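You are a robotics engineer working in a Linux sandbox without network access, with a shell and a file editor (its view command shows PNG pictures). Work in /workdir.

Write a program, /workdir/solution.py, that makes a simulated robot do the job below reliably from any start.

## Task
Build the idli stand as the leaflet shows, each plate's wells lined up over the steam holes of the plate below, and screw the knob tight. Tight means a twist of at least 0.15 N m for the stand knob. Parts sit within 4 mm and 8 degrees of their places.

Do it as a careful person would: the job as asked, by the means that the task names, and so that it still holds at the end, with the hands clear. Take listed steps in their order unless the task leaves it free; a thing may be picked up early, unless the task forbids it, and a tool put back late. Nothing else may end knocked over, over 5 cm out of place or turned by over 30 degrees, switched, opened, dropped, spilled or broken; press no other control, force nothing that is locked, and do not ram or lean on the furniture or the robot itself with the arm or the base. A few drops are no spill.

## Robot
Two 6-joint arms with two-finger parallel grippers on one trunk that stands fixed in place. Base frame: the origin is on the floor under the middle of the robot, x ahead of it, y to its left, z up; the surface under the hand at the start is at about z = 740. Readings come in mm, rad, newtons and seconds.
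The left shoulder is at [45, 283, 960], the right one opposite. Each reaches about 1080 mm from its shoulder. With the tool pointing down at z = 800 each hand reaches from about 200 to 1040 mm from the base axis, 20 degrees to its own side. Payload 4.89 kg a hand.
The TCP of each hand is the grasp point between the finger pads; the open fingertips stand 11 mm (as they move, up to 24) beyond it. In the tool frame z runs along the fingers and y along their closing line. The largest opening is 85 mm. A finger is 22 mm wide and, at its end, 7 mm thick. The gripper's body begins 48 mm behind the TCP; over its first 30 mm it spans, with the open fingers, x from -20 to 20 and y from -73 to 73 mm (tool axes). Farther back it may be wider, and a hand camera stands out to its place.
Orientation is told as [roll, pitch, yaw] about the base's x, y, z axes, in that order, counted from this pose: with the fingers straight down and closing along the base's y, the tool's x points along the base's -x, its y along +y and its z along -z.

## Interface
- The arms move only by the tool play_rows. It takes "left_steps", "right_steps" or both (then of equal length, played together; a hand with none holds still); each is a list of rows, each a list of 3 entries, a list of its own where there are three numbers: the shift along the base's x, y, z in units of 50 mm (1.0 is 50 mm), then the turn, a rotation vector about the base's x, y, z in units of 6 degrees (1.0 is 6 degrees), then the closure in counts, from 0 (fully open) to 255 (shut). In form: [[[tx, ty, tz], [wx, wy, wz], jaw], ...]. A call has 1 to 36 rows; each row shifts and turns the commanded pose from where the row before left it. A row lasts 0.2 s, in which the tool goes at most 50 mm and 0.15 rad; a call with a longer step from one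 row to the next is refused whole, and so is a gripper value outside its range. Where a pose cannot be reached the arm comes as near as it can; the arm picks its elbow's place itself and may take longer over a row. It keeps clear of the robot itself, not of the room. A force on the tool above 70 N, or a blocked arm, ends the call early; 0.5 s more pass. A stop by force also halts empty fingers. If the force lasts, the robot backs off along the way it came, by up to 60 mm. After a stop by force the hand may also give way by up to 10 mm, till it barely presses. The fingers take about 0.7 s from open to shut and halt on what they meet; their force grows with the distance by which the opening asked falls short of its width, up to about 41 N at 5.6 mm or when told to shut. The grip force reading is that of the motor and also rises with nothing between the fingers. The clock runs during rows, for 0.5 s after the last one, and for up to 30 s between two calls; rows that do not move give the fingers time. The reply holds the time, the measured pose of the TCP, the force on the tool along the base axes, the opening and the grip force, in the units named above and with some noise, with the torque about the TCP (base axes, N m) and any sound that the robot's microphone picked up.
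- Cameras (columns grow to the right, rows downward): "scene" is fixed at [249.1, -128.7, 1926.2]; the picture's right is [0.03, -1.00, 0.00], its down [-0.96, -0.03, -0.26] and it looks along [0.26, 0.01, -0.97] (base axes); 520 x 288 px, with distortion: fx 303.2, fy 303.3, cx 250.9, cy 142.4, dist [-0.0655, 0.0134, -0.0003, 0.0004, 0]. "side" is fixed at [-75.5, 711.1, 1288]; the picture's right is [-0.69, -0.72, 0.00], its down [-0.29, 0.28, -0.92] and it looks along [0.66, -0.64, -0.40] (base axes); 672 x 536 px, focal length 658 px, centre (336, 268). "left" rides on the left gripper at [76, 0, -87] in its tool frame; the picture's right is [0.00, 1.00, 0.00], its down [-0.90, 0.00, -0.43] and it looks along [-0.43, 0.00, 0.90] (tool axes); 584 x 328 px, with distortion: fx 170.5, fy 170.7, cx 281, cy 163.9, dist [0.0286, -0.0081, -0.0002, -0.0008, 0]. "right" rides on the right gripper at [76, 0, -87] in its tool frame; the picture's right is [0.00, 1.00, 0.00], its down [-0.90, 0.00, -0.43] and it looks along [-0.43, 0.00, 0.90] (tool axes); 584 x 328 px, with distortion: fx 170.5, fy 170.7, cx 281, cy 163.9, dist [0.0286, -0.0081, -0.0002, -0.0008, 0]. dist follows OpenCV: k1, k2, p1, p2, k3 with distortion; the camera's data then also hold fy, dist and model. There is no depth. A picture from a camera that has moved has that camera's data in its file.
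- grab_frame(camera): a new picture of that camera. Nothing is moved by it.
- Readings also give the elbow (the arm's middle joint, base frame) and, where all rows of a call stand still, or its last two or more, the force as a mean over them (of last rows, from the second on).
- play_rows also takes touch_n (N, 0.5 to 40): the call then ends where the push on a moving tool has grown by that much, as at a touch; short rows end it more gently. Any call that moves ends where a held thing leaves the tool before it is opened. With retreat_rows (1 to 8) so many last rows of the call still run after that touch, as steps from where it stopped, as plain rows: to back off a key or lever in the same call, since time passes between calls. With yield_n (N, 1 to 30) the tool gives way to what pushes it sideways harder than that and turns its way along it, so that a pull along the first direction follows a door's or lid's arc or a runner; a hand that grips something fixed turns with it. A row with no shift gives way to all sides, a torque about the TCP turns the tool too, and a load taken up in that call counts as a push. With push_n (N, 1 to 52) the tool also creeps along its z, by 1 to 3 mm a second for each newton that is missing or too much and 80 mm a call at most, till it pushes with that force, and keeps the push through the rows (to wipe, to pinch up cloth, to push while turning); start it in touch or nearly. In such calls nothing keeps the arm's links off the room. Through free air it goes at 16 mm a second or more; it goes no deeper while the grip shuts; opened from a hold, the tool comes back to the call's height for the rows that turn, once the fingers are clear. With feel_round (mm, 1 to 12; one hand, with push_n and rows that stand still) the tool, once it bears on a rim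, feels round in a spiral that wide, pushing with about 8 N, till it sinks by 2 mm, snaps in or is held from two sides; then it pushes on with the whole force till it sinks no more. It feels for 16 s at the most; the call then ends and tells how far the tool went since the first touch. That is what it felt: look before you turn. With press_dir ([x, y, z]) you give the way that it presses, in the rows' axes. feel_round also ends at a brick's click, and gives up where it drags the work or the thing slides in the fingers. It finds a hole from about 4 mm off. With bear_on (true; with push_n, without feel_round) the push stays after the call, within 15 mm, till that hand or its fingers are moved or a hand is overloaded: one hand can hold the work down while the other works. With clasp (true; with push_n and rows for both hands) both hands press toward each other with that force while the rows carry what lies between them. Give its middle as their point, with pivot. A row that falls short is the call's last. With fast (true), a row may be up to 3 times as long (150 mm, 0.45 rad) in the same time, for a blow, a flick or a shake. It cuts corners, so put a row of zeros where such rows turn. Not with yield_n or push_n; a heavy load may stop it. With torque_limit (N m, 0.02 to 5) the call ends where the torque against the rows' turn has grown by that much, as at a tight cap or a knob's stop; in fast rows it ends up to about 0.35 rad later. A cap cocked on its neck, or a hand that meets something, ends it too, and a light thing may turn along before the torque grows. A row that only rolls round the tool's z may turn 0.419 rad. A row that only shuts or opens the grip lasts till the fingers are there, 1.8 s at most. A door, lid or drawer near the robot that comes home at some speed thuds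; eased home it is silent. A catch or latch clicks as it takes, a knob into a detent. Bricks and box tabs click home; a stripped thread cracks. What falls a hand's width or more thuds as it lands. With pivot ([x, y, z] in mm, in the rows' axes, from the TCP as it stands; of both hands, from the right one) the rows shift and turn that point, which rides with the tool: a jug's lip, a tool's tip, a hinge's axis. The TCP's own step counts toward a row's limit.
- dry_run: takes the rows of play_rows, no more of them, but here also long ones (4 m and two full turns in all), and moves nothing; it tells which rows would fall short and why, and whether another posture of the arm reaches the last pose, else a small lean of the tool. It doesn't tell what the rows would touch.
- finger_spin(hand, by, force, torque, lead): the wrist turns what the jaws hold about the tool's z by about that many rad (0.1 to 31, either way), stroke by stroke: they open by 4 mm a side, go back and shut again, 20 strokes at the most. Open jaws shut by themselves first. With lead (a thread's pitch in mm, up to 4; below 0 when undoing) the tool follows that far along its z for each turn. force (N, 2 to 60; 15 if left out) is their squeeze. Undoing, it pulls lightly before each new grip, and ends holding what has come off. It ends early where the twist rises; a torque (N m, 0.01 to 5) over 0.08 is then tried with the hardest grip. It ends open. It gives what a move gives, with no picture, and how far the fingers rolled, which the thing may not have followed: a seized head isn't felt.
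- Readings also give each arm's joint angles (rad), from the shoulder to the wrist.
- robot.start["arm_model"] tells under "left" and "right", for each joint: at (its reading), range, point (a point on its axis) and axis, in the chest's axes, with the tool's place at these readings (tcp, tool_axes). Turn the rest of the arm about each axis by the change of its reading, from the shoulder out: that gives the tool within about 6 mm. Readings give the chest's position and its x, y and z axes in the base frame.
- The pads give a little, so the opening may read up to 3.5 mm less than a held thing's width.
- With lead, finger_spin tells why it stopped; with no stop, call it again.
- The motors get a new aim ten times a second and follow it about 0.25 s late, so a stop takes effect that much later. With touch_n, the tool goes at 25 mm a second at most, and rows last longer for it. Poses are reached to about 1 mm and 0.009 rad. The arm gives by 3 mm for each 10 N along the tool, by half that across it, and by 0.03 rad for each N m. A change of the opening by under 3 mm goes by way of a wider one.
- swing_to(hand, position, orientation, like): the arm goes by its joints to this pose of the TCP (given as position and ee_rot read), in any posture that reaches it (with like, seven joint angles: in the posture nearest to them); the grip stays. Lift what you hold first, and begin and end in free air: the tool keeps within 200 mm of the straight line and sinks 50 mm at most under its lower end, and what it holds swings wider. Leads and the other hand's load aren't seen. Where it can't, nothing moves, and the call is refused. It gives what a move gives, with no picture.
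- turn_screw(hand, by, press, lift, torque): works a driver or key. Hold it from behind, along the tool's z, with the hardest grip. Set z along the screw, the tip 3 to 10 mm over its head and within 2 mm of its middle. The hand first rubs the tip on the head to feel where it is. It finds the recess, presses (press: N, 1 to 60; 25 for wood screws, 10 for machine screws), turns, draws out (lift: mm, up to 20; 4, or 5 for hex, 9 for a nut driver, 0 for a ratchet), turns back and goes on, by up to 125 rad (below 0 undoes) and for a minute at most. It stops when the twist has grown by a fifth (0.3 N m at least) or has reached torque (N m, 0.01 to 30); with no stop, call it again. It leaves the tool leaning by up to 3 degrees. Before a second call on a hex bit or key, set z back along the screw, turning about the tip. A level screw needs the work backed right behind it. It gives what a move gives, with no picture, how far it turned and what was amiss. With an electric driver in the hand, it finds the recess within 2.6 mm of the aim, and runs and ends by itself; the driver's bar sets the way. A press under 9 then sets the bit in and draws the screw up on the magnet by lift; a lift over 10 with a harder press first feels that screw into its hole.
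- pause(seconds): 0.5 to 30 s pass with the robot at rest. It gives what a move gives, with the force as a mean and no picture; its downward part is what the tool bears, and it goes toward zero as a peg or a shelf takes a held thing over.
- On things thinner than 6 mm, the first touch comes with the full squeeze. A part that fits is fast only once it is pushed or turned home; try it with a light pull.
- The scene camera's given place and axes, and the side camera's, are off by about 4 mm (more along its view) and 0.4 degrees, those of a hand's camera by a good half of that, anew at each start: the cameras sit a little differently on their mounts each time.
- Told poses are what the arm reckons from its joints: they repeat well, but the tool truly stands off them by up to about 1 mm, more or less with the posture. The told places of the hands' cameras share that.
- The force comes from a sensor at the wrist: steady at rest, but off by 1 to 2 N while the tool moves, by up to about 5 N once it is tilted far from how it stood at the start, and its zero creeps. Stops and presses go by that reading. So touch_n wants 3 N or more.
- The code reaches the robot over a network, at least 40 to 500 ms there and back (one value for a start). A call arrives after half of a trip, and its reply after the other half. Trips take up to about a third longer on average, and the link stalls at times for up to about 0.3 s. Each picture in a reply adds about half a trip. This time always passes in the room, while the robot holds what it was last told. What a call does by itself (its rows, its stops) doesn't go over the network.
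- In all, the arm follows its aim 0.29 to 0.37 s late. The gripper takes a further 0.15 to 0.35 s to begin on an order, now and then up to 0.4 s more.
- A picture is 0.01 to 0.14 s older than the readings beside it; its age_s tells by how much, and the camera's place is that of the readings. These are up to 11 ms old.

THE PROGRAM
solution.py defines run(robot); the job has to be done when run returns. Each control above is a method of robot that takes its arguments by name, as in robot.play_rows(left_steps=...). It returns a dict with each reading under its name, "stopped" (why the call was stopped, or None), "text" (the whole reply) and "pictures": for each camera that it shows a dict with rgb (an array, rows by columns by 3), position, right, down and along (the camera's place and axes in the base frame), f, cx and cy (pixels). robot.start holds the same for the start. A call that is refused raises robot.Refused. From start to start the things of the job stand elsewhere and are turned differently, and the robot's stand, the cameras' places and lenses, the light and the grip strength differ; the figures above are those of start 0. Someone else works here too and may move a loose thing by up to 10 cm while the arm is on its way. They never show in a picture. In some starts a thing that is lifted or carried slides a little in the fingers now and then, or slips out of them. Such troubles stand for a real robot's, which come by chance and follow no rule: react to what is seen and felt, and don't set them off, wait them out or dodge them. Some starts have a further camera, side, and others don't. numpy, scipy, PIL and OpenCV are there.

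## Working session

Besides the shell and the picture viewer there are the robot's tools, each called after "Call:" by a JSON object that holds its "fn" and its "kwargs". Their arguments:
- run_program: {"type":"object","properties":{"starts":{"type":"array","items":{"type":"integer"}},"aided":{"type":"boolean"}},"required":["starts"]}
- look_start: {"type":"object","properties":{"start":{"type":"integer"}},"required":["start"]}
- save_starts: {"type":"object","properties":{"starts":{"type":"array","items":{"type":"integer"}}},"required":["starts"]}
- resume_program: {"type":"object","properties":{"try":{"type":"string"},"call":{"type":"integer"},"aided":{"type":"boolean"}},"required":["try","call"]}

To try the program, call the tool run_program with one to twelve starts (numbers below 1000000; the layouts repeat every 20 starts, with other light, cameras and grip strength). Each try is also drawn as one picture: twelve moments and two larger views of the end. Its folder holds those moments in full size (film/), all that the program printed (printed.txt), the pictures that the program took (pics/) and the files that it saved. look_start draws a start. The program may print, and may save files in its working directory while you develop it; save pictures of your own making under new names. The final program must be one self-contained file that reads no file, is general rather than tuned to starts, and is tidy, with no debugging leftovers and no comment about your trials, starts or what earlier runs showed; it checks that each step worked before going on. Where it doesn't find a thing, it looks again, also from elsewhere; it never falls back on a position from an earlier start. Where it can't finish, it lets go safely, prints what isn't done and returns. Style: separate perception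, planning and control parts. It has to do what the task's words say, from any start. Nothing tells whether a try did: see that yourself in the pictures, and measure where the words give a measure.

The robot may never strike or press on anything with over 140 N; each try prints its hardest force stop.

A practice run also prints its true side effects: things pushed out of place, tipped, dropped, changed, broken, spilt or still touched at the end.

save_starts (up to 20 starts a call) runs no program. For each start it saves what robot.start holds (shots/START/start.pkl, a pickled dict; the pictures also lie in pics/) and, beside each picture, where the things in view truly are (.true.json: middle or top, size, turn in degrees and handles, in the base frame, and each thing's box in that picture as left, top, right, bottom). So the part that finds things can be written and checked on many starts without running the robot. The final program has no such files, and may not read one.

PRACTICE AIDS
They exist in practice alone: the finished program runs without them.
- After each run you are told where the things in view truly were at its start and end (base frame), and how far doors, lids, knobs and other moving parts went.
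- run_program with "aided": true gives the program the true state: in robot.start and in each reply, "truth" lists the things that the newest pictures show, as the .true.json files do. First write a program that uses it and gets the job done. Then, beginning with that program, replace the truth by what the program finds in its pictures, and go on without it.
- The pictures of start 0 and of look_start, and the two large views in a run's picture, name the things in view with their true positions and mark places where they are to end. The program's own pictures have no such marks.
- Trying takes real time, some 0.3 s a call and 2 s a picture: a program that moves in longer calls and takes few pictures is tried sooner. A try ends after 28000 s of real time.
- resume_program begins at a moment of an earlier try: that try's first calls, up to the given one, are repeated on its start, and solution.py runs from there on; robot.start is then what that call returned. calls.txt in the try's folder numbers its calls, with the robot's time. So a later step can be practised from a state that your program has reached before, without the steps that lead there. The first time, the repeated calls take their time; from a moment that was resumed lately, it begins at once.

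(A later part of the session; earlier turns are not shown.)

Call:
{"fn": "run_program", "kwargs": {"starts": [40,41,42,43,44,46,47,48,49,50,52,53], "aided": true}}

```text
start 40: the program crashed; ended at 0 s after 0 calls; force stops 0; side effects: none; picture: runs/019_start40/film.png
truly, at the start (base frame, mm): idli stand foot middle [421.0, -176.0, 811.0], turned -25.0 degrees; spacer middle [466.0, -582.0, 750.0], turned 72.0 degrees; four-well plate middle [688.0, 98.0, 754.0], turned -128.0 degrees; spacer middle [627.0, -498.0, 750.0], turned 119.0 degrees; four-well plate middle [653.0, -282.0, 754.0], turned -76.0 degrees; spacer middle [452.0, -372.0, 750.0], turned -176.0 degrees; four-well plate middle [769.0, 370.0, 754.0], turned 170.0 degrees; stand knob middle [819.0, -76.0, 753.0], turned -137.0 degrees
truly, at the end (base frame, mm): idli stand foot middle [421.0, -176.0, 811.0], turned -25.0 degrees; spacer middle [466.0, -582.0, 750.0], turned 72.0 degrees; four-well plate middle [688.0, 98.0, 754.0], turned -128.0 degrees; spacer middle [627.0, -498.0, 750.0], turned 119.0 degrees; four-well plate middle [653.0, -282.0, 754.0], turned -76.0 degrees; spacer middle [452.0, -372.0, 750.0], turned -176.0 degrees; four-well plate middle [769.0, 370.0, 754.0], turned 170.0 degrees; stand knob middle [819.0, -76.0, 753.0], turned -137.0 degrees
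File "solution.py", line 2033, in run
    builder.build()
    ~~~~~~~~~~~~~^^
  File "solution.py", line 2011, in build
    self.step()
    ~~~~~~~~~^^
  File "solution.py", line 1982, in step
    self.survey()
    ~~~~~~~~~~~^^
  File "solution.py", line 2170, in _survey2
    try: _survey(self)
         ~~~~~~~^^^^^^
  File "solution.py", line 2084, in g
    _log(name, self.arm.side[0], *[_fmt(v) for v in a]); _S['depth'] += 1; _S['stack'].append(name)
    ~~~~^^^^^^^^^^^^^^^^^^^^^^^^^^^^^^^^^^^^^^^^^^^^^^^
  File "solution.py", line 2047, in _log
    print(f"{_S['n']:3d} {_S['clock']:6.1f} {time.time() - _T0:4.0f} " + ' ' * _S['depth'], *a, file=_LOG); _LOG.flush()
    ~~~~~^^^^^^^^^^^^^^^^^^^^^^^^^^^^^^^^^^^^^^^^^^^^^^^^^^^^^^^^^^^^^^^^^^^^^^^^^^^^^^^^^^^^^^^^^^^^^^^^^
TypeError: print() got an unexpected keyword argument 'file'

During handling of the above exception, another exception occurred:

Traceback (most recent call last):
  File "solution.py", line 2131, in run
    print(traceback.format_exc()[-900:]); raise
    ~~~~~^^^^^^^^^^^^^^^^^^^^^^^^^^^^^^^
  File "solution.py", line 2193, in print
    _log('PRINT', *a)
    ~~~~^^^^^^^^^^^^^
  File "solution.py", line 2047, in _log
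    print(f"{_S['n']:3d} {_S['clock']:6.1f} {time.time() - _T0:4.0f} " + ' ' * _S['depth'], *a, file=_LOG); _LOG.flush()
    ~~~~~^^^^^^^^^^^^^^^^^^^^^^^^^^^^^^^^^^^^^^^^^^^^^^^^^^^^^^^^^^^^^^^^^^^^^^^^^^^^^^^^^^^^^^^^^^^^^^^^^
TypeError: print() got an unexpected keyword argument 'file'

During handling of the above exception, another exception occurred:

Traceback (most recent call last):
  File "solution.py", line 2133, in run
    pickle.dump(_S['pics'], open('looks.pkl', 'wb')); print('real s', int(time.time() - t), 'clock', _S['clock'])
                                                      ~~~~~^^^^^^^^^^^^^^^^^^^^^^^^^^^^^^^^^^^^^^^^^^^^^^^^^^^^^^
  File "solution.py", line 2193, in print
    _log('PRINT', *a)
    ~~~~^^^^^^^^^^^^^
  File "solution.py", line 2047, in _log
    print(f"{_S['n']:3d} {_S['clock']:6.1f} {time.time() - _T0:4.0f} " + ' ' * _S['depth'], *a, file=_LOG); _LOG.flush()
    ~~~~~^^^^^^^^^^^^^^^^^^^^^^^^^^^^^^^^^^^^^^^^^^^^^^^^^^^^^^^^^^^^^^^^^^^^^^^^^^^^^^^^^^^^^^^^^^^^^^^^^
TypeError: print() got an unexpected keyword argument 'file'

start 41: the program crashed; ended at 0 s after 0 calls; force stops 0; side effects: none; picture: runs/019_start41/film.png
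truly, at the start (base frame, mm): idli stand foot middle [610.0, 304.0, 811.0], turned -152.0 degrees; spacer middle [780.0, -378.0, 750.0], turned -97.0 degrees; four-well plate middle [871.0, 115.0, 754.0], turned -63.0 degrees; spacer middle [651.0, -446.0, 750.0], turned -132.0 degrees; four-well plate middle [678.0, -204.0, 754.0], turned -88.0 degrees; spacer middle [601.0, -341.0, 750.0], turned -134.0 degrees; four-well plate middle [964.0, 431.0, 754.0], turned -104.0 degrees; stand knob middle [836.0, -147.0, 753.0], turned -70.0 degrees
truly, at the end (base frame, mm): idli stand foot middle [610.0, 304.0, 811.0], turned -152.0 degrees; spacer middle [780.0, -378.0, 750.0], turned -97.0 degrees; four-well plate middle [871.0, 115.0, 754.0], turned -63.0 degrees; spacer middle [651.0, -446.0, 750.0], turned -132.0 degrees; four-well plate middle [678.0, -204.0, 754.0], turned -88.0 degrees; spacer middle [601.0, -341.0, 750.0], turned -134.0 degrees; four-well plate middle [964.0, 431.0, 754.0], turned -104.0 degrees; stand knob middle [836.0, -147.0, 753.0], turned -70.0 degrees
File "solution.py", line 2033, in run
    builder.build()
    ~~~~~~~~~~~~~^^
  File "solution.py", line 2011, in build
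    self.step()
    ~~~~~~~~~^^
  File "solution.py", line 1982, in step
    self.survey()
    ~~~~~~~~~~~^^
  File "solution.py", line 2170, in _survey2
    try: _survey(self)
         ~~~~~~~^^^^^^
  File "solution.py", line 2084, in g
    _log(name, self.arm.side[0], *[_fmt(v) for v in a]); _S['depth'] += 1; _S['stack'].append(name)
    ~~~~^^^^^^^^^^^^^^^^^^^^^^^^^^^^^^^^^^^^^^^^^^^^^^^
  File "solution.py", line 2047, in _log
    print(f"{_S['n']:3d} {_S['clock']:6.1f} {time.time() - _T0:4.0f} " + ' ' * _S['depth'], *a, file=_LOG); _LOG.flush()
    ~~~~~^^^^^^^^^^^^^^^^^^^^^^^^^^^^^^^^^^^^^^^^^^^^^^^^^^^^^^^^^^^^^^^^^^^^^^^^^^^^^^^^^^^^^^^^^^^^^^^^^
TypeError: print() got an unexpected keyword argument 'file'

During handling of the above exception, another exception occurred:

Traceback (most recent call last):
  File "solution.py", line 2131, in run
    print(traceback.format_exc()[-900:]); raise
    ~~~~~^^^^^^^^^^^^^^^^^^^^^^^^^^^^^^^
  File "solution.py", line 2193, in print
    _log('PRINT', *a)
    ~~~~^^^^^^^^^^^^^
  File "solution.py", line 2047, in _log
    print(f"{_S['n']:3d} {_S['clock']:6.1f} {time.time() - _T0:4.0f} " + ' ' * _S['depth'], *a, file=_LOG); _LOG.flush()
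    ~~~~~^^^^^^^^^^^^^^^^^^^^^^^^^^^^^^^^^^^^^^^^^^^^^^^^^^^^^^^^^^^^^^^^^^^^^^^^^^^^^^^^^^^^^^^^^^^^^^^^^
TypeError: print() got an unexpected keyword argument 'file'

During handling of the above exception, another exception occurred:

Traceback (most recent call last):
  File "solution.py", line 2133, in run
    pickle.dump(_S['pics'], open('looks.pkl', 'wb')); print('real s', int(time.time() - t), 'clock', _S['clock'])
                                                      ~~~~~^^^^^^^^^^^^^^^^^^^^^^^^^^^^^^^^^^^^^^^^^^^^^^^^^^^^^^
  File "solution.py", line 2193, in print
    _log('PRINT', *a)
    ~~~~^^^^^^^^^^^^^
  File "solution.py", line 2047, in _log
    print(f"{_S['n']:3d} {_S['clock']:6.1f} {time.time() - _T0:4.0f} " + ' ' * _S['depth'], *a, file=_LOG); _LOG.flush()
    ~~~~~^^^^^^^^^^^^^^^^^^^^^^^^^^^^^^^^^^^^^^^^^^^^^^^^^^^^^^^^^^^^^^^^^^^^^^^^^^^^^^^^^^^^^^^^^^^^^^^^^
TypeError: print() got an unexpected keyword argument 'file'

start 42: the program crashed; ended at 0 s after 0 calls; force stops 0; side effects: none; picture: runs/019_start42/film.png
truly, at the start (base frame, mm): idli stand foot middle [753.0, -10.0, 811.0], turned -81.0 degrees; spacer middle [604.0, -378.0, 750.0], turned -179.0 degrees; four-well plate middle [794.0, 189.0, 754.0], turned -91.0 degrees; spacer middle [842.0, -226.0, 750.0], turned 160.0 degrees; four-well plate middle [624.0, -236.0, 754.0], turned -165.0 degrees; spacer middle [792.0, -462.0, 750.0], turned -145.0 degrees; four-well plate middle [839.0, 463.0, 754.0], turned -164.0 degrees; stand knob middle [782.0, -378.0, 753.0], turned 28.0 degrees; leaflet middle [986.0, -208.0, 873.0], turned -92.0 degrees
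truly, at the end (base frame, mm): idli stand foot middle [753.0, -10.0, 811.0], turned -81.0 degrees; spacer middle [604.0, -378.0, 750.0], turned -179.0 degrees; four-well plate middle [794.0, 189.0, 754.0], turned -91.0 degrees; spacer middle [842.0, -226.0, 750.0], turned 160.0 degrees; four-well plate middle [624.0, -236.0, 754.0], turned -165.0 degrees; spacer middle [792.0, -462.0, 750.0], turned -145.0 degrees; four-well plate middle [839.0, 463.0, 754.0], turned -164.0 degrees; stand knob middle [782.0, -378.0, 753.0], turned 28.0 degrees; leaflet middle [986.0, -208.0, 873.0], turned -92.0 degrees
File "solution.py", line 2033, in run
    builder.build()
    ~~~~~~~~~~~~~^^
  File "solution.py", line 2011, in build
    self.step()
    ~~~~~~~~~^^
  File "solution.py", line 1982, in step
    self.survey()
    ~~~~~~~~~~~^^
  File "solution.py", line 2170, in _survey2
    try: _survey(self)
         ~~~~~~~^^^^^^
  File "solution.py", line 2084, in g
    _log(name, self.arm.side[0], *[_fmt(v) for v in a]); _S['depth'] += 1; _S['stack'].append(name)
    ~~~~^^^^^^^^^^^^^^^^^^^^^^^^^^^^^^^^^^^^^^^^^^^^^^^
  File "solution.py", line 2047, in _log
    print(f"{_S['n']:3d} {_S['clock']:6.1f} {time.time() - _T0:4.0f} " + ' ' * _S['depth'], *a, file=_LOG); _LOG.flush()
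    ~~~~~^^^^^^^^^^^^^^^^^^^^^^^^^^^^^^^^^^^^^^^^^^^^^^^^^^^^^^^^^^^^^^^^^^^^^^^^^^^^^^^^^^^^^^^^^^^^^^^^^
TypeError: print() got an unexpected keyword argument 'file'

During handling of the above exception, another exception occurred:

Traceback (most recent call last):
  File "solution.py", line 2131, in run
    print(traceback.format_exc()[-900:]); raise
    ~~~~~^^^^^^^^^^^^^^^^^^^^^^^^^^^^^^^
  File "solution.py", line 2193, in print
    _log('PRINT', *a)
    ~~~~^^^^^^^^^^^^^
  File "solution.py", line 2047, in _log
    print(f"{_S['n']:3d} {_S['clock']:6.1f} {time.time() - _T0:4.0f} " + ' ' * _S['depth'], *a, file=_LOG); _LOG.flush()
    ~~~~~^^^^^^^^^^^^^^^^^^^^^^^^^^^^^^^^^^^^^^^^^^^^^^^^^^^^^^^^^^^^^^^^^^^^^^^^^^^^^^^^^^^^^^^^^^^^^^^^^
TypeError: print() got an unexpected keyword argument 'file'

During handling of the above exception, another exception occurred:

Traceback (most recent call last):
  File "solution.py", line 2133, in run
    pickle.dump(_S['pics'], open('looks.pkl', 'wb')); print('real s', int(time.time() - t), 'clock', _S['clock'])
                                                      ~~~~~^^^^^^^^^^^^^^^^^^^^^^^^^^^^^^^^^^^^^^^^^^^^^^^^^^^^^^
  File "solution.py", line 2193, in print
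    _log('PRINT', *a)
    ~~~~^^^^^^^^^^^^^
  File "solution.py", line 2047, in _log
    print(f"{_S['n']:3d} {_S['clock']:6.1f} {time.time() - _T0:4.0f} " + ' ' * _S['depth'], *a, file=_LOG); _LOG.flush()
    ~~~~~^^^^^^^^^^^^^^^^^^^^^^^^^^^^^^^^^^^^^^^^^^^^^^^^^^^^^^^^^^^^^^^^^^^^^^^^^^^^^^^^^^^^^^^^^^^^^^^^^
TypeError: print() got an unexpected keyword argument 'file'

start 43: the program crashed; ended at 0 s after 0 calls; force stops 0; side effects: none; picture: runs/019_start43/film.png
truly, at the start (base frame, mm): idli stand foot middle [467.0, -17.0, 811.0], turned 173.0 degrees; spacer middle [678.0, -492.0, 750.0], turned 9.0 degrees; four-well plate middle [803.0, 110.0, 754.0], turned -5.0 degrees; spacer middle [467.0, -209.0, 750.0], turned 132.0 degrees; four-well plate middle [634.0, -283.0, 754.0], turned -37.0 degrees; spacer middle [794.0, -495.0, 750.0], turned 37.0 degrees; four-well plate middle [684.0, 388.0, 754.0], turned 172.0 degrees; stand knob middle [823.0, -362.0, 753.0], turned 122.0 degrees
truly, at the end (base frame, mm): idli stand foot middle [467.0, -17.0, 811.0], turned 173.0 degrees; spacer middle [678.0, -492.0, 750.0], turned 9.0 degrees; four-well plate middle [803.0, 110.0, 754.0], turned -5.0 degrees; spacer middle [467.0, -209.0, 750.0], turned 132.0 degrees; four-well plate middle [634.0, -283.0, 754.0], turned -37.0 degrees; spacer middle [794.0, -495.0, 750.0], turned 37.0 degrees; four-well plate middle [684.0, 388.0, 754.0], turned 172.0 degrees; stand knob middle [823.0, -362.0, 753.0], turned 122.0 degrees
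File "solution.py", line 2033, in run
    builder.build()
    ~~~~~~~~~~~~~^^
  File "solution.py", line 2011, in build
    self.step()
    ~~~~~~~~~^^
  File "solution.py", line 1982, in step
    self.survey()
    ~~~~~~~~~~~^^
  File "solution.py", line 2170, in _survey2
    try: _survey(self)
         ~~~~~~~^^^^^^
  File "solution.py", line 2084, in g
    _log(name, self.arm.side[0], *[_fmt(v) for v in a]); _S['depth'] += 1; _S['stack'].append(name)
    ~~~~^^^^^^^^^^^^^^^^^^^^^^^^^^^^^^^^^^^^^^^^^^^^^^^
  File "solution.py", line 2047, in _log
    print(f"{_S['n']:3d} {_S['clock']:6.1f} {time.time() - _T0:4.0f} " + ' ' * _S['depth'], *a, file=_LOG); _LOG.flush()
    ~~~~~^^^^^^^^^^^^^^^^^^^^^^^^^^^^^^^^^^^^^^^^^^^^^^^^^^^^^^^^^^^^^^^^^^^^^^^^^^^^^^^^^^^^^^^^^^^^^^^^^
TypeError: print() got an unexpected keyword argument 'file'

During handling of the above exception, another exception occurred:

Traceback (most recent call last):
  File "solution.py", line 2131, in run
    print(traceback.format_exc()[-900:]); raise
    ~~~~~^^^^^^^^^^^^^^^^^^^^^^^^^^^^^^^
  File "solution.py", line 2193, in print
    _log('PRINT', *a)
    ~~~~^^^^^^^^^^^^^
  File "solution.py", line 2047, in _log
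    print(f"{_S['n']:3d} {_S['clock']:6.1f} {time.time() - _T0:4.0f} " + ' ' * _S['depth'], *a, file=_LOG); _LOG.flush()
    ~~~~~^^^^^^^^^^^^^^^^^^^^^^^^^^^^^^^^^^^^^^^^^^^^^^^^^^^^^^^^^^^^^^^^^^^^^^^^^^^^^^^^^^^^^^^^^^^^^^^^^
TypeError: print() got an unexpected keyword argument 'file'

During handling of the above exception, another exception occurred:

Traceback (most recent call last):
  File "solution.py", line 2133, in run
    pickle.dump(_S['pics'], open('looks.pkl', 'wb')); print('real s', int(time.time() - t), 'clock', _S['clock'])
                                                      ~~~~~^^^^^^^^^^^^^^^^^^^^^^^^^^^^^^^^^^^^^^^^^^^^^^^^^^^^^^
  File "solution.py", line 2193, in print
    _log('PRINT', *a)
    ~~~~^^^^^^^^^^^^^
  File "solution.py", line 2047, in _log
    print(f"{_S['n']:3d} {_S['clock']:6.1f} {time.time() - _T0:4.0f} " + ' ' * _S['depth'], *a, file=_LOG); _LOG.flush()
    ~~~~~^^^^^^^^^^^^^^^^^^^^^^^^^^^^^^^^^^^^^^^^^^^^^^^^^^^^^^^^^^^^^^^^^^^^^^^^^^^^^^^^^^^^^^^^^^^^^^^^^
TypeError: print() got an unexpected keyword argument 'file'

start 44: the program crashed; ended at 0 s after 0 calls; force stops 0; side effects: none; picture: runs/019_start44/film.png
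truly, at the start (base frame, mm): idli stand foot middle [713.0, -79.0, 811.0], turned -104.0 degrees; spacer middle [842.0, -441.0, 750.0], turned -80.0 degrees; four-well plate middle [709.0, 168.0, 754.0], turned -95.0 degrees; spacer middle [514.0, -405.0, 750.0], turned 126.0 degrees; four-well plate middle [685.0, -322.0, 754.0], turned -105.0 degrees; spacer middle [864.0, -366.0, 750.0], turned 31.0 degrees; four-well plate middle [817.0, 427.0, 754.0], turned 21.0 degrees; stand knob middle [753.0, -486.0, 753.0], turned 173.0 degrees
truly, at the end (base frame, mm): idli stand foot middle [713.0, -79.0, 811.0], turned -104.0 degrees; spacer middle [842.0, -441.0, 750.0], turned -80.0 degrees; four-well plate middle [709.0, 168.0, 754.0], turned -95.0 degrees; spacer middle [514.0, -405.0, 750.0], turned 126.0 degrees; four-well plate middle [685.0, -322.0, 754.0], turned -105.0 degrees; spacer middle [864.0, -366.0, 750.0], turned 31.0 degrees; four-well plate middle [817.0, 427.0, 754.0], turned 21.0 degrees; stand knob middle [753.0, -486.0, 753.0], turned 173.0 degrees
File "solution.py", line 2033, in run
    builder.build()
    ~~~~~~~~~~~~~^^
  File "solution.py", line 2011, in build
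    self.step()
    ~~~~~~~~~^^
  File "solution.py", line 1982, in step
    self.survey()
    ~~~~~~~~~~~^^
  File "solution.py", line 2170, in _survey2
    try: _survey(self)
         ~~~~~~~^^^^^^
  File "solution.py", line 2084, in g
    _log(name, self.arm.side[0], *[_fmt(v) for v in a]); _S['depth'] += 1; _S['stack'].append(name)
    ~~~~^^^^^^^^^^^^^^^^^^^^^^^^^^^^^^^^^^^^^^^^^^^^^^^
  File "solution.py", line 2047, in _log
    print(f"{_S['n']:3d} {_S['clock']:6.1f} {time.time() - _T0:4.0f} " + ' ' * _S['depth'], *a, file=_LOG); _LOG.flush()
    ~~~~~^^^^^^^^^^^^^^^^^^^^^^^^^^^^^^^^^^^^^^^^^^^^^^^^^^^^^^^^^^^^^^^^^^^^^^^^^^^^^^^^^^^^^^^^^^^^^^^^^
TypeError: print() got an unexpected keyword argument 'file'

During handling of the above exception, another exception occurred:

Traceback (most recent call last):
  File "solution.py", line 2131, in run
    print(traceback.format_exc()[-900:]); raise
    ~~~~~^^^^^^^^^^^^^^^^^^^^^^^^^^^^^^^
  File "solution.py", line 2193, in print
    _log('PRINT', *a)
    ~~~~^^^^^^^^^^^^^
  File "solution.py", line 2047, in _log
    print(f"{_S['n']:3d} {_S['clock']:6.1f} {time.time() - _T0:4.0f} " + ' ' * _S['depth'], *a, file=_LOG); _LOG.flush()
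    ~~~~~^^^^^^^^^^^^^^^^^^^^^^^^^^^^^^^^^^^^^^^^^^^^^^^^^^^^^^^^^^^^^^^^^^^^^^^^^^^^^^^^^^^^^^^^^^^^^^^^^
TypeError: print() got an unexpected keyword argument 'file'

During handling of the above exception, another exception occurred:

Traceback (most recent call last):
  File "solution.py", line 2133, in run
    pickle.dump(_S['pics'], open('looks.pkl', 'wb')); print('real s', int(time.time() - t), 'clock', _S['clock'])
                                                      ~~~~~^^^^^^^^^^^^^^^^^^^^^^^^^^^^^^^^^^^^^^^^^^^^^^^^^^^^^^
  File "solution.py", line 2193, in print
    _log('PRINT', *a)
    ~~~~^^^^^^^^^^^^^
  File "solution.py", line 2047, in _log
    print(f"{_S['n']:3d} {_S['clock']:6.1f} {time.time() - _T0:4.0f} " + ' ' * _S['depth'], *a, file=_LOG); _LOG.flush()
    ~~~~~^^^^^^^^^^^^^^^^^^^^^^^^^^^^^^^^^^^^^^^^^^^^^^^^^^^^^^^^^^^^^^^^^^^^^^^^^^^^^^^^^^^^^^^^^^^^^^^^^
TypeError: print() got an unexpected keyword argument 'file'

start 46: the program crashed; ended at 0 s after 0 calls; force stops 0; side effects: none; picture: runs/019_start46/film.png
truly, at the start (base frame, mm): idli stand foot middle [725.0, -171.0, 811.0], turned -88.0 degrees; spacer middle [815.0, -642.0, 750.0], turned 82.0 degrees; four-well plate middle [638.0, 59.0, 754.0], turned -68.0 degrees; spacer middle [498.0, -490.0, 750.0], turned -171.0 degrees; four-well plate middle [771.0, -397.0, 754.0], turned -167.0 degrees; spacer middle [591.0, -526.0, 750.0], turned -28.0 degrees; four-well plate middle [982.0, 75.0, 754.0], turned -145.0 degrees; stand knob middle [844.0, -202.0, 753.0], turned -79.0 degrees; leaflet middle [1041.0, -407.0, 873.0], turned -94.0 degrees
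truly, at the end (base frame, mm): idli stand foot middle [725.0, -171.0, 811.0], turned -88.0 degrees; spacer middle [815.0, -642.0, 750.0], turned 82.0 degrees; four-well plate middle [638.0, 59.0, 754.0], turned -68.0 degrees; spacer middle [498.0, -490.0, 750.0], turned -171.0 degrees; four-well plate middle [771.0, -397.0, 754.0], turned -167.0 degrees; spacer middle [591.0, -526.0, 750.0], turned -28.0 degrees; four-well plate middle [982.0, 75.0, 754.0], turned -145.0 degrees; stand knob middle [844.0, -202.0, 753.0], turned -79.0 degrees; leaflet middle [1041.0, -407.0, 873.0], turned -94.0 degrees
File "solution.py", line 2033, in run
    builder.build()
    ~~~~~~~~~~~~~^^
  File "solution.py", line 2011, in build
    self.step()
    ~~~~~~~~~^^
  File "solution.py", line 1982, in step
    self.survey()
    ~~~~~~~~~~~^^
  File "solution.py", line 2170, in _survey2
    try: _survey(self)
         ~~~~~~~^^^^^^
  File "solution.py", line 2084, in g
    _log(name, self.arm.side[0], *[_fmt(v) for v in a]); _S['depth'] += 1; _S['stack'].append(name)
    ~~~~^^^^^^^^^^^^^^^^^^^^^^^^^^^^^^^^^^^^^^^^^^^^^^^
  File "solution.py", line 2047, in _log
    print(f"{_S['n']:3d} {_S['clock']:6.1f} {time.time() - _T0:4.0f} " + ' ' * _S['depth'], *a, file=_LOG); _LOG.flush()
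    ~~~~~^^^^^^^^^^^^^^^^^^^^^^^^^^^^^^^^^^^^^^^^^^^^^^^^^^^^^^^^^^^^^^^^^^^^^^^^^^^^^^^^^^^^^^^^^^^^^^^^^
TypeError: print() got an unexpected keyword argument 'file'

During handling of the above exception, another exception occurred:

Traceback (most recent call last):
  File "solution.py", line 2131, in run
    print(traceback.format_exc()[-900:]); raise
    ~~~~~^^^^^^^^^^^^^^^^^^^^^^^^^^^^^^^
  File "solution.py", line 2193, in print
    _log('PRINT', *a)
    ~~~~^^^^^^^^^^^^^
  File "solution.py", line 2047, in _log
    print(f"{_S['n']:3d} {_S['clock']:6.1f} {time.time() - _T0:4.0f} " + ' ' * _S['depth'], *a, file=_LOG); _LOG.flush()
    ~~~~~^^^^^^^^^^^^^^^^^^^^^^^^^^^^^^^^^^^^^^^^^^^^^^^^^^^^^^^^^^^^^^^^^^^^^^^^^^^^^^^^^^^^^^^^^^^^^^^^^
TypeError: print() got an unexpected keyword argument 'file'

During handling of the above exception, another exception occurred:

Traceback (most recent call last):
  File "solution.py", line 2133, in run
    pickle.dump(_S['pics'], open('looks.pkl', 'wb')); print('real s', int(time.time() - t), 'clock', _S['clock'])
                                                      ~~~~~^^^^^^^^^^^^^^^^^^^^^^^^^^^^^^^^^^^^^^^^^^^^^^^^^^^^^^
  File "solution.py", line 2193, in print
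    _log('PRINT', *a)
    ~~~~^^^^^^^^^^^^^
  File "solution.py", line 2047, in _log
    print(f"{_S['n']:3d} {_S['clock']:6.1f} {time.time() - _T0:4.0f} " + ' ' * _S['depth'], *a, file=_LOG); _LOG.flush()
    ~~~~~^^^^^^^^^^^^^^^^^^^^^^^^^^^^^^^^^^^^^^^^^^^^^^^^^^^^^^^^^^^^^^^^^^^^^^^^^^^^^^^^^^^^^^^^^^^^^^^^^
TypeError: print() got an unexpected keyword argument 'file'

start 47: the program crashed; ended at 0 s after 0 calls; force stops 0; side effects: none; picture: runs/019_start47/film.png
truly, at the start (base frame, mm): idli stand foot middle [576.0, -145.0, 811.0], turned -158.0 degrees; spacer middle [774.0, -388.0, 750.0], turned 100.0 degrees; four-well plate middle [632.0, 92.0, 754.0], turned -106.0 degrees; spacer middle [389.0, -209.0, 750.0], turned -72.0 degrees; four-well plate middle [638.0, -398.0, 754.0], turned 173.0 degrees; spacer middle [505.0, -512.0, 750.0], turned 164.0 degrees; four-well plate middle [847.0, 338.0, 754.0], turned 168.0 degrees; stand knob middle [797.0, -315.0, 753.0], turned -151.0 degrees; leaflet middle [949.0, -363.0, 873.0], turned -95.0 degrees
truly, at the end (base frame, mm): idli stand foot middle [576.0, -145.0, 811.0], turned -158.0 degrees; spacer middle [774.0, -388.0, 750.0], turned 100.0 degrees; four-well plate middle [632.0, 92.0, 754.0], turned -106.0 degrees; spacer middle [389.0, -209.0, 750.0], turned -72.0 degrees; four-well plate middle [638.0, -398.0, 754.0], turned 173.0 degrees; spacer middle [505.0, -512.0, 750.0], turned 164.0 degrees; four-well plate middle [847.0, 338.0, 754.0], turned 168.0 degrees; stand knob middle [797.0, -315.0, 753.0], turned -151.0 degrees; leaflet middle [949.0, -363.0, 873.0], turned -95.0 degrees
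File "solution.py", line 2033, in run
    builder.build()
    ~~~~~~~~~~~~~^^
  File "solution.py", line 2011, in build
    self.step()
    ~~~~~~~~~^^
  File "solution.py", line 1982, in step
    self.survey()
    ~~~~~~~~~~~^^
  File "solution.py", line 2170, in _survey2
    try: _survey(self)
         ~~~~~~~^^^^^^
  File "solution.py", line 2084, in g
    _log(name, self.arm.side[0], *[_fmt(v) for v in a]); _S['depth'] += 1; _S['stack'].append(name)
    ~~~~^^^^^^^^^^^^^^^^^^^^^^^^^^^^^^^^^^^^^^^^^^^^^^^
  File "solution.py", line 2047, in _log
    print(f"{_S['n']:3d} {_S['clock']:6.1f} {time.time() - _T0:4.0f} " + ' ' * _S['depth'], *a, file=_LOG); _LOG.flush()
    ~~~~~^^^^^^^^^^^^^^^^^^^^^^^^^^^^^^^^^^^^^^^^^^^^^^^^^^^^^^^^^^^^^^^^^^^^^^^^^^^^^^^^^^^^^^^^^^^^^^^^^
TypeError: print() got an unexpected keyword argument 'file'

During handling of the above exception, another exception occurred:

Traceback (most recent call last):
  File "solution.py", line 2131, in run
    print(traceback.format_exc()[-900:]); raise
    ~~~~~^^^^^^^^^^^^^^^^^^^^^^^^^^^^^^^
  File "solution.py", line 2193, in print
    _log('PRINT', *a)
    ~~~~^^^^^^^^^^^^^
  File "solution.py", line 2047, in _log
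    print(f"{_S['n']:3d} {_S['clock']:6.1f} {time.time() - _T0:4.0f} " + ' ' * _S['depth'], *a, file=_LOG); _LOG.flush()
    ~~~~~^^^^^^^^^^^^^^^^^^^^^^^^^^^^^^^^^^^^^^^^^^^^^^^^^^^^^^^^^^^^^^^^^^^^^^^^^^^^^^^^^^^^^^^^^^^^^^^^^
TypeError: print() got an unexpected keyword argument 'file'

During handling of the above exception, another exception occurred:

Traceback (most recent call last):
  File "solution.py", line 2133, in run
    pickle.dump(_S['pics'], open('looks.pkl', 'wb')); print('real s', int(time.time() - t), 'clock', _S['clock'])
                                                      ~~~~~^^^^^^^^^^^^^^^^^^^^^^^^^^^^^^^^^^^^^^^^^^^^^^^^^^^^^^
  File "solution.py", line 2193, in print
    _log('PRINT', *a)
    ~~~~^^^^^^^^^^^^^
  File "solution.py", line 2047, in _log
    print(f"{_S['n']:3d} {_S['clock']:6.1f} {time.time() - _T0:4.0f} " + ' ' * _S['depth'], *a, file=_LOG); _LOG.flush()
    ~~~~~^^^^^^^^^^^^^^^^^^^^^^^^^^^^^^^^^^^^^^^^^^^^^^^^^^^^^^^^^^^^^^^^^^^^^^^^^^^^^^^^^^^^^^^^^^^^^^^^^
TypeError: print() got an unexpected keyword argument 'file'

start 48: the program crashed; ended at 0 s after 0 calls; force stops 0; side effects: none; picture: runs/019_start48/film.png
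truly, at the start (base frame, mm): idli stand foot middle [649.0, -62.0, 811.0], turned -82.0 degrees; spacer middle [472.0, -368.0, 750.0], turned -93.0 degrees; four-well plate middle [704.0, 158.0, 754.0], turned 99.0 degrees; spacer middle [345.0, -301.0, 750.0], turned 60.0 degrees; four-well plate middle [648.0, -305.0, 754.0], turned -102.0 degrees; spacer middle [814.0, -391.0, 750.0], turned -21.0 degrees; four-well plate middle [808.0, 409.0, 754.0], turned -115.0 degrees; stand knob middle [814.0, -162.0, 753.0], turned -81.0 degrees
truly, at the end (base frame, mm): idli stand foot middle [649.0, -62.0, 811.0], turned -82.0 degrees; spacer middle [472.0, -368.0, 750.0], turned -93.0 degrees; four-well plate middle [704.0, 158.0, 754.0], turned 99.0 degrees; spacer middle [345.0, -301.0, 750.0], turned 60.0 degrees; four-well plate middle [648.0, -305.0, 754.0], turned -102.0 degrees; spacer middle [814.0, -391.0, 750.0], turned -21.0 degrees; four-well plate middle [808.0, 409.0, 754.0], turned -115.0 degrees; stand knob middle [814.0, -162.0, 753.0], turned -81.0 degrees
File "solution.py", line 2033, in run
    builder.build()
    ~~~~~~~~~~~~~^^
  File "solution.py", line 2011, in build
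    self.step()
    ~~~~~~~~~^^
  File "solution.py", line 1982, in step
    self.survey()
    ~~~~~~~~~~~^^
  File "solution.py", line 2170, in _survey2
    try: _survey(self)
         ~~~~~~~^^^^^^
  File "solution.py", line 2084, in g
    _log(name, self.arm.side[0], *[_fmt(v) for v in a]); _S['depth'] += 1; _S['stack'].append(name)
    ~~~~^^^^^^^^^^^^^^^^^^^^^^^^^^^^^^^^^^^^^^^^^^^^^^^
  File "solution.py", line 2047, in _log
    print(f"{_S['n']:3d} {_S['clock']:6.1f} {time.time() - _T0:4.0f} " + ' ' * _S['depth'], *a, file=_LOG); _LOG.flush()
    ~~~~~^^^^^^^^^^^^^^^^^^^^^^^^^^^^^^^^^^^^^^^^^^^^^^^^^^^^^^^^^^^^^^^^^^^^^^^^^^^^^^^^^^^^^^^^^^^^^^^^^
TypeError: print() got an unexpected keyword argument 'file'

During handling of the above exception, another exception occurred:

Traceback (most recent call last):
  File "solution.py", line 2131, in run
    print(traceback.format_exc()[-900:]); raise
    ~~~~~^^^^^^^^^^^^^^^^^^^^^^^^^^^^^^^
  File "solution.py", line 2193, in print
    _log('PRINT', *a)
    ~~~~^^^^^^^^^^^^^
  File "solution.py", line 2047, in _log
    print(f"{_S['n']:3d} {_S['clock']:6.1f} {time.time() - _T0:4.0f} " + ' ' * _S['depth'], *a, file=_LOG); _LOG.flush()
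    ~~~~~^^^^^^^^^^^^^^^^^^^^^^^^^^^^^^^^^^^^^^^^^^^^^^^^^^^^^^^^^^^^^^^^^^^^^^^^^^^^^^^^^^^^^^^^^^^^^^^^^
TypeError: print() got an unexpected keyword argument 'file'

During handling of the above exception, another exception occurred:

Traceback (most recent call last):
  File "solution.py", line 2133, in run
    pickle.dump(_S['pics'], open('looks.pkl', 'wb')); print('real s', int(time.time() - t), 'clock', _S['clock'])
                                                      ~~~~~^^^^^^^^^^^^^^^^^^^^^^^^^^^^^^^^^^^^^^^^^^^^^^^^^^^^^^
  File "solution.py", line 2193, in print
    _log('PRINT', *a)
    ~~~~^^^^^^^^^^^^^
  File "solution.py", line 2047, in _log
    print(f"{_S['n']:3d} {_S['clock']:6.1f} {time.time() - _T0:4.0f} " + ' ' * _S['depth'], *a, file=_LOG); _LOG.flush()
    ~~~~~^^^^^^^^^^^^^^^^^^^^^^^^^^^^^^^^^^^^^^^^^^^^^^^^^^^^^^^^^^^^^^^^^^^^^^^^^^^^^^^^^^^^^^^^^^^^^^^^^
TypeError: print() got an unexpected keyword argument 'file'

start 49: the program crashed; ended at 0 s after 0 calls; force stops 0; side effects: none; picture: runs/019_start49/film.png
truly, at the start (base frame, mm): idli stand foot middle [460.0, -39.0, 811.0], turned -61.0 degrees; spacer middle [465.0, -326.0, 750.0], turned 174.0 degrees; four-well plate middle [566.0, 256.0, 754.0], turned 123.0 degrees; spacer middle [482.0, -412.0, 750.0], turned 0.0 degrees; four-well plate middle [663.0, -294.0, 754.0], turned -49.0 degrees; spacer middle [471.0, -279.0, 750.0], turned 2.0 degrees; four-well plate middle [881.0, 85.0, 754.0], turned -116.0 degrees; stand knob middle [792.0, -505.0, 753.0], turned -108.0 degrees; leaflet middle [944.0, -330.0, 873.0], turned -86.0 degrees
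truly, at the end (base frame, mm): idli stand foot middle [460.0, -39.0, 811.0], turned -61.0 degrees; spacer middle [465.0, -326.0, 750.0], turned 174.0 degrees; four-well plate middle [566.0, 256.0, 754.0], turned 123.0 degrees; spacer middle [482.0, -412.0, 750.0], turned 0.0 degrees; four-well plate middle [663.0, -294.0, 754.0], turned -49.0 degrees; spacer middle [471.0, -279.0, 750.0], turned 2.0 degrees; four-well plate middle [881.0, 85.0, 754.0], turned -116.0 degrees; stand knob middle [792.0, -505.0, 753.0], turned -108.0 degrees; leaflet middle [944.0, -330.0, 873.0], turned -86.0 degrees
File "solution.py", line 2033, in run
    builder.build()
    ~~~~~~~~~~~~~^^
  File "solution.py", line 2011, in build
    self.step()
    ~~~~~~~~~^^
  File "solution.py", line 1982, in step
    self.survey()
    ~~~~~~~~~~~^^
  File "solution.py", line 2170, in _survey2
    try: _survey(self)
         ~~~~~~~^^^^^^
  File "solution.py", line 2084, in g
    _log(name, self.arm.side[0], *[_fmt(v) for v in a]); _S['depth'] += 1; _S['stack'].append(name)
    ~~~~^^^^^^^^^^^^^^^^^^^^^^^^^^^^^^^^^^^^^^^^^^^^^^^
  File "solution.py", line 2047, in _log
    print(f"{_S['n']:3d} {_S['clock']:6.1f} {time.time() - _T0:4.0f} " + ' ' * _S['depth'], *a, file=_LOG); _LOG.flush()
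    ~~~~~^^^^^^^^^^^^^^^^^^^^^^^^^^^^^^^^^^^^^^^^^^^^^^^^^^^^^^^^^^^^^^^^^^^^^^^^^^^^^^^^^^^^^^^^^^^^^^^^^
TypeError: print() got an unexpected keyword argument 'file'

During handling of the above exception, another exception occurred:

Traceback (most recent call last):
  File "solution.py", line 2131, in run
    print(traceback.format_exc()[-900:]); raise
    ~~~~~^^^^^^^^^^^^^^^^^^^^^^^^^^^^^^^
  File "solution.py", line 2193, in print
    _log('PRINT', *a)
    ~~~~^^^^^^^^^^^^^
  File "solution.py", line 2047, in _log
    print(f"{_S['n']:3d} {_S['clock']:6.1f} {time.time() - _T0:4.0f} " + ' ' * _S['depth'], *a, file=_LOG); _LOG.flush()
    ~~~~~^^^^^^^^^^^^^^^^^^^^^^^^^^^^^^^^^^^^^^^^^^^^^^^^^^^^^^^^^^^^^^^^^^^^^^^^^^^^^^^^^^^^^^^^^^^^^^^^^
TypeError: print() got an unexpected keyword argument 'file'

During handling of the above exception, another exception occurred:

Traceback (most recent call last):
  File "solution.py", line 2133, in run
    pickle.dump(_S['pics'], open('looks.pkl', 'wb')); print('real s', int(time.time() - t), 'clock', _S['clock'])
                                                      ~~~~~^^^^^^^^^^^^^^^^^^^^^^^^^^^^^^^^^^^^^^^^^^^^^^^^^^^^^^
  File "solution.py", line 2193, in print
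    _log('PRINT', *a)
    ~~~~^^^^^^^^^^^^^
  File "solution.py", line 2047, in _log
    print(f"{_S['n']:3d} {_S['clock']:6.1f} {time.time() - _T0:4.0f} " + ' ' * _S['depth'], *a, file=_LOG); _LOG.flush()
    ~~~~~^^^^^^^^^^^^^^^^^^^^^^^^^^^^^^^^^^^^^^^^^^^^^^^^^^^^^^^^^^^^^^^^^^^^^^^^^^^^^^^^^^^^^^^^^^^^^^^^^
TypeError: print() got an unexpected keyword argument 'file'

start 50: the program crashed; ended at 0 s after 0 calls; force stops 0; side effects: none; picture: runs/019_start50/film.png
truly, at the start (base frame, mm): idli stand foot middle [578.0, 42.0, 811.0], turned -99.0 degrees; spacer middle [676.0, -399.0, 750.0], turned 125.0 degrees; four-well plate middle [565.0, 255.0, 754.0], turned -80.0 degrees; spacer middle [541.0, -405.0, 750.0], turned -70.0 degrees; four-well plate middle [567.0, -192.0, 754.0], turned -77.0 degrees; spacer middle [409.0, -63.0, 750.0], turned 0.0 degrees; four-well plate middle [724.0, 507.0, 754.0], turned -142.0 degrees; stand knob middle [746.0, 64.0, 753.0], turned -158.0 degrees; leaflet middle [850.0, -220.0, 873.0], turned -89.0 degrees
truly, at the end (base frame, mm): idli stand foot middle [578.0, 42.0, 811.0], turned -99.0 degrees; spacer middle [676.0, -399.0, 750.0], turned 125.0 degrees; four-well plate middle [565.0, 255.0, 754.0], turned -80.0 degrees; spacer middle [541.0, -405.0, 750.0], turned -70.0 degrees; four-well plate middle [567.0, -192.0, 754.0], turned -77.0 degrees; spacer middle [409.0, -63.0, 750.0], turned 0.0 degrees; four-well plate middle [724.0, 507.0, 754.0], turned -142.0 degrees; stand knob middle [746.0, 64.0, 753.0], turned -158.0 degrees; leaflet middle [850.0, -220.0, 873.0], turned -89.0 degrees
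File "solution.py", line 2033, in run
    builder.build()
    ~~~~~~~~~~~~~^^
  File "solution.py", line 2011, in build
    self.step()
    ~~~~~~~~~^^
  File "solution.py", line 1982, in step
    self.survey()
    ~~~~~~~~~~~^^
  File "solution.py", line 2170, in _survey2
    try: _survey(self)
         ~~~~~~~^^^^^^
  File "solution.py", line 2084, in g
    _log(name, self.arm.side[0], *[_fmt(v) for v in a]); _S['depth'] += 1; _S['stack'].append(name)
    ~~~~^^^^^^^^^^^^^^^^^^^^^^^^^^^^^^^^^^^^^^^^^^^^^^^
  File "solution.py", line 2047, in _log
    print(f"{_S['n']:3d} {_S['clock']:6.1f} {time.time() - _T0:4.0f} " + ' ' * _S['depth'], *a, file=_LOG); _LOG.flush()
    ~~~~~^^^^^^^^^^^^^^^^^^^^^^^^^^^^^^^^^^^^^^^^^^^^^^^^^^^^^^^^^^^^^^^^^^^^^^^^^^^^^^^^^^^^^^^^^^^^^^^^^
TypeError: print() got an unexpected keyword argument 'file'

During handling of the above exception, another exception occurred:

Traceback (most recent call last):
  File "solution.py", line 2131, in run
    print(traceback.format_exc()[-900:]); raise
    ~~~~~^^^^^^^^^^^^^^^^^^^^^^^^^^^^^^^
  File "solution.py", line 2193, in print
    _log('PRINT', *a)
    ~~~~^^^^^^^^^^^^^
  File "solution.py", line 2047, in _log
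    print(f"{_S['n']:3d} {_S['clock']:6.1f} {time.time() - _T0:4.0f} " + ' ' * _S['depth'], *a, file=_LOG); _LOG.flush()
    ~~~~~^^^^^^^^^^^^^^^^^^^^^^^^^^^^^^^^^^^^^^^^^^^^^^^^^^^^^^^^^^^^^^^^^^^^^^^^^^^^^^^^^^^^^^^^^^^^^^^^^
TypeError: print() got an unexpected keyword argument 'file'

During handling of the above exception, another exception occurred:

Traceback (most recent call last):
  File "solution.py", line 2133, in run
    pickle.dump(_S['pics'], open('looks.pkl', 'wb')); print('real s', int(time.time() - t), 'clock', _S['clock'])
                                                      ~~~~~^^^^^^^^^^^^^^^^^^^^^^^^^^^^^^^^^^^^^^^^^^^^^^^^^^^^^^
  File "solution.py", line 2193, in print
    _log('PRINT', *a)
    ~~~~^^^^^^^^^^^^^
  File "solution.py", line 2047, in _log
    print(f"{_S['n']:3d} {_S['clock']:6.1f} {time.time() - _T0:4.0f} " + ' ' * _S['depth'], *a, file=_LOG); _LOG.flush()
    ~~~~~^^^^^^^^^^^^^^^^^^^^^^^^^^^^^^^^^^^^^^^^^^^^^^^^^^^^^^^^^^^^^^^^^^^^^^^^^^^^^^^^^^^^^^^^^^^^^^^^^
TypeError: print() got an unexpected keyword argument 'file'

start 52: the program crashed; ended at 0 s after 0 calls; force stops 0; side effects: none; picture: runs/019_start52/film.png
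truly, at the start (base frame, mm): idli stand foot middle [548.0, 13.0, 811.0], turned -75.0 degrees; spacer middle [338.0, -117.0, 750.0], turned 97.0 degrees; four-well plate middle [808.0, 69.0, 754.0], turned 148.0 degrees; spacer middle [724.0, -523.0, 750.0], turned -104.0 degrees; four-well plate middle [558.0, -234.0, 754.0], turned 176.0 degrees; spacer middle [693.0, -107.0, 750.0], turned 63.0 degrees; four-well plate middle [632.0, 460.0, 754.0], turned 133.0 degrees; stand knob middle [367.0, -327.0, 753.0], turned 34.0 degrees; leaflet middle [883.0, -377.0, 873.0], turned -88.0 degrees
truly, at the end (base frame, mm): idli stand foot middle [548.0, 13.0, 811.0], turned -75.0 degrees; spacer middle [338.0, -117.0, 750.0], turned 97.0 degrees; four-well plate middle [808.0, 69.0, 754.0], turned 148.0 degrees; spacer middle [724.0, -523.0, 750.0], turned -104.0 degrees; four-well plate middle [558.0, -234.0, 754.0], turned 176.0 degrees; spacer middle [693.0, -107.0, 750.0], turned 63.0 degrees; four-well plate middle [632.0, 460.0, 754.0], turned 133.0 degrees; stand knob middle [367.0, -327.0, 753.0], turned 34.0 degrees; leaflet middle [883.0, -377.0, 873.0], turned -88.0 degrees
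File "solution.py", line 2033, in run
    builder.build()
    ~~~~~~~~~~~~~^^
  File "solution.py", line 2011, in build
    self.step()
    ~~~~~~~~~^^
  File "solution.py", line 1982, in step
    self.survey()
    ~~~~~~~~~~~^^
  File "solution.py", line 2170, in _survey2
    try: _survey(self)
         ~~~~~~~^^^^^^
  File "solution.py", line 2084, in g
    _log(name, self.arm.side[0], *[_fmt(v) for v in a]); _S['depth'] += 1; _S['stack'].append(name)
    ~~~~^^^^^^^^^^^^^^^^^^^^^^^^^^^^^^^^^^^^^^^^^^^^^^^
  File "solution.py", line 2047, in _log
    print(f"{_S['n']:3d} {_S['clock']:6.1f} {time.time() - _T0:4.0f} " + ' ' * _S['depth'], *a, file=_LOG); _LOG.flush()
    ~~~~~^^^^^^^^^^^^^^^^^^^^^^^^^^^^^^^^^^^^^^^^^^^^^^^^^^^^^^^^^^^^^^^^^^^^^^^^^^^^^^^^^^^^^^^^^^^^^^^^^
TypeError: print() got an unexpected keyword argument 'file'

During handling of the above exception, another exception occurred:

Traceback (most recent call last):
  File "solution.py", line 2131, in run
    print(traceback.format_exc()[-900:]); raise
    ~~~~~^^^^^^^^^^^^^^^^^^^^^^^^^^^^^^^
  File "solution.py", line 2193, in print
    _log('PRINT', *a)
    ~~~~^^^^^^^^^^^^^
  File "solution.py", line 2047, in _log
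    print(f"{_S['n']:3d} {_S['clock']:6.1f} {time.time() - _T0:4.0f} " + ' ' * _S['depth'], *a, file=_LOG); _LOG.flush()
    ~~~~~^^^^^^^^^^^^^^^^^^^^^^^^^^^^^^^^^^^^^^^^^^^^^^^^^^^^^^^^^^^^^^^^^^^^^^^^^^^^^^^^^^^^^^^^^^^^^^^^^
TypeError: print() got an unexpected keyword argument 'file'

During handling of the above exception, another exception occurred:

Traceback (most recent call last):
  File "solution.py", line 2133, in run
    pickle.dump(_S['pics'], open('looks.pkl', 'wb')); print('real s', int(time.time() - t), 'clock', _S['clock'])
                                                      ~~~~~^^^^^^^^^^^^^^^^^^^^^^^^^^^^^^^^^^^^^^^^^^^^^^^^^^^^^^
  File "solution.py", line 2193, in print
    _log('PRINT', *a)
    ~~~~^^^^^^^^^^^^^
  File "solution.py", line 2047, in _log
    print(f"{_S['n']:3d} {_S['clock']:6.1f} {time.time() - _T0:4.0f} " + ' ' * _S['depth'], *a, file=_LOG); _LOG.flush()
    ~~~~~^^^^^^^^^^^^^^^^^^^^^^^^^^^^^^^^^^^^^^^^^^^^^^^^^^^^^^^^^^^^^^^^^^^^^^^^^^^^^^^^^^^^^^^^^^^^^^^^^
TypeError: print() got an unexpected keyword argument 'file'

start 53: the program crashed; ended at 0 s after 0 calls; force stops 0; side effects: none; picture: runs/019_start53/film.png
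truly, at the start (base frame, mm): idli stand foot middle [576.0, -55.0, 811.0], turned -180.0 degrees; spacer middle [592.0, -563.0, 750.0], turned -26.0 degrees; four-well plate middle [677.0, 161.0, 754.0], turned -101.0 degrees; spacer middle [756.0, -281.0, 750.0], turned 5.0 degrees; four-well plate middle [561.0, -327.0, 754.0], turned -96.0 degrees; spacer middle [705.0, -229.0, 750.0], turned 160.0 degrees; four-well plate middle [871.0, 397.0, 754.0], turned 78.0 degrees; stand knob middle [699.0, -486.0, 753.0], turned -49.0 degrees; leaflet middle [887.0, -452.0, 873.0], turned -90.0 degrees
truly, at the end (base frame, mm): idli stand foot middle [576.0, -55.0, 811.0], turned -180.0 degrees; spacer middle [592.0, -563.0, 750.0], turned -26.0 degrees; four-well plate middle [677.0, 161.0, 754.0], turned -101.0 degrees; spacer middle [756.0, -281.0, 750.0], turned 5.0 degrees; four-well plate middle [561.0, -327.0, 754.0], turned -96.0 degrees; spacer middle [705.0, -229.0, 750.0], turned 160.0 degrees; four-well plate middle [871.0, 397.0, 754.0], turned 78.0 degrees; stand knob middle [699.0, -486.0, 753.0], turned -49.0 degrees; leaflet middle [887.0, -452.0, 873.0], turned -90.0 degrees
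File "solution.py", line 2033, in run
    builder.build()
    ~~~~~~~~~~~~~^^
  File "solution.py", line 2011, in build
    self.step()
    ~~~~~~~~~^^
  File "solution.py", line 1982, in step
    self.survey()
    ~~~~~~~~~~~^^
  File "solution.py", line 2170, in _survey2
    try: _survey(self)
         ~~~~~~~^^^^^^
  File "solution.py", line 2084, in g
    _log(name, self.arm.side[0], *[_fmt(v) for v in a]); _S['depth'] += 1; _S['stack'].append(name)
    ~~~~^^^^^^^^^^^^^^^^^^^^^^^^^^^^^^^^^^^^^^^^^^^^^^^
  File "solution.py", line 2047, in _log
    print(f"{_S['n']:3d} {_S['clock']:6.1f} {time.time() - _T0:4.0f} " + ' ' * _S['depth'], *a, file=_LOG); _LOG.flush()
    ~~~~~^^^^^^^^^^^^^^^^^^^^^^^^^^^^^^^^^^^^^^^^^^^^^^^^^^^^^^^^^^^^^^^^^^^^^^^^^^^^^^^^^^^^^^^^^^^^^^^^^
TypeError: print() got an unexpected keyword argument 'file'

During handling of the above exception, another exception occurred:

Traceback (most recent call last):
  File "solution.py", line 2131, in run
    print(traceback.format_exc()[-900:]); raise
    ~~~~~^^^^^^^^^^^^^^^^^^^^^^^^^^^^^^^
  File "solution.py", line 2193, in print
    _log('PRINT', *a)
    ~~~~^^^^^^^^^^^^^
  File "solution.py", line 2047, in _log
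    print(f"{_S['n']:3d} {_S['clock']:6.1f} {time.time() - _T0:4.0f} " + ' ' * _S['depth'], *a, file=_LOG); _LOG.flush()
    ~~~~~^^^^^^^^^^^^^^^^^^^^^^^^^^^^^^^^^^^^^^^^^^^^^^^^^^^^^^^^^^^^^^^^^^^^^^^^^^^^^^^^^^^^^^^^^^^^^^^^^
TypeError: print() got an unexpected keyword argument 'file'

During handling of the above exception, another exception occurred:

Traceback (most recent call last):
  File "solution.py", line 2133, in run
    pickle.dump(_S['pics'], open('looks.pkl', 'wb')); print('real s', int(time.time() - t), 'clock', _S['clock'])
                                                      ~~~~~^^^^^^^^^^^^^^^^^^^^^^^^^^^^^^^^^^^^^^^^^^^^^^^^^^^^^^
  File "solution.py", line 2193, in print
    _log('PRINT', *a)
    ~~~~^^^^^^^^^^^^^
  File "solution.py", line 2047, in _log
    print(f"{_S['n']:3d} {_S['clock']:6.1f} {time.time() - _T0:4.0f} " + ' ' * _S['depth'], *a, file=_LOG); _LOG.flush()
    ~~~~~^^^^^^^^^^^^^^^^^^^^^^^^^^^^^^^^^^^^^^^^^^^^^^^^^^^^^^^^^^^^^^^^^^^^^^^^^^^^^^^^^^^^^^^^^^^^^^^^^
TypeError: print() got an unexpected keyword argument 'file'
```

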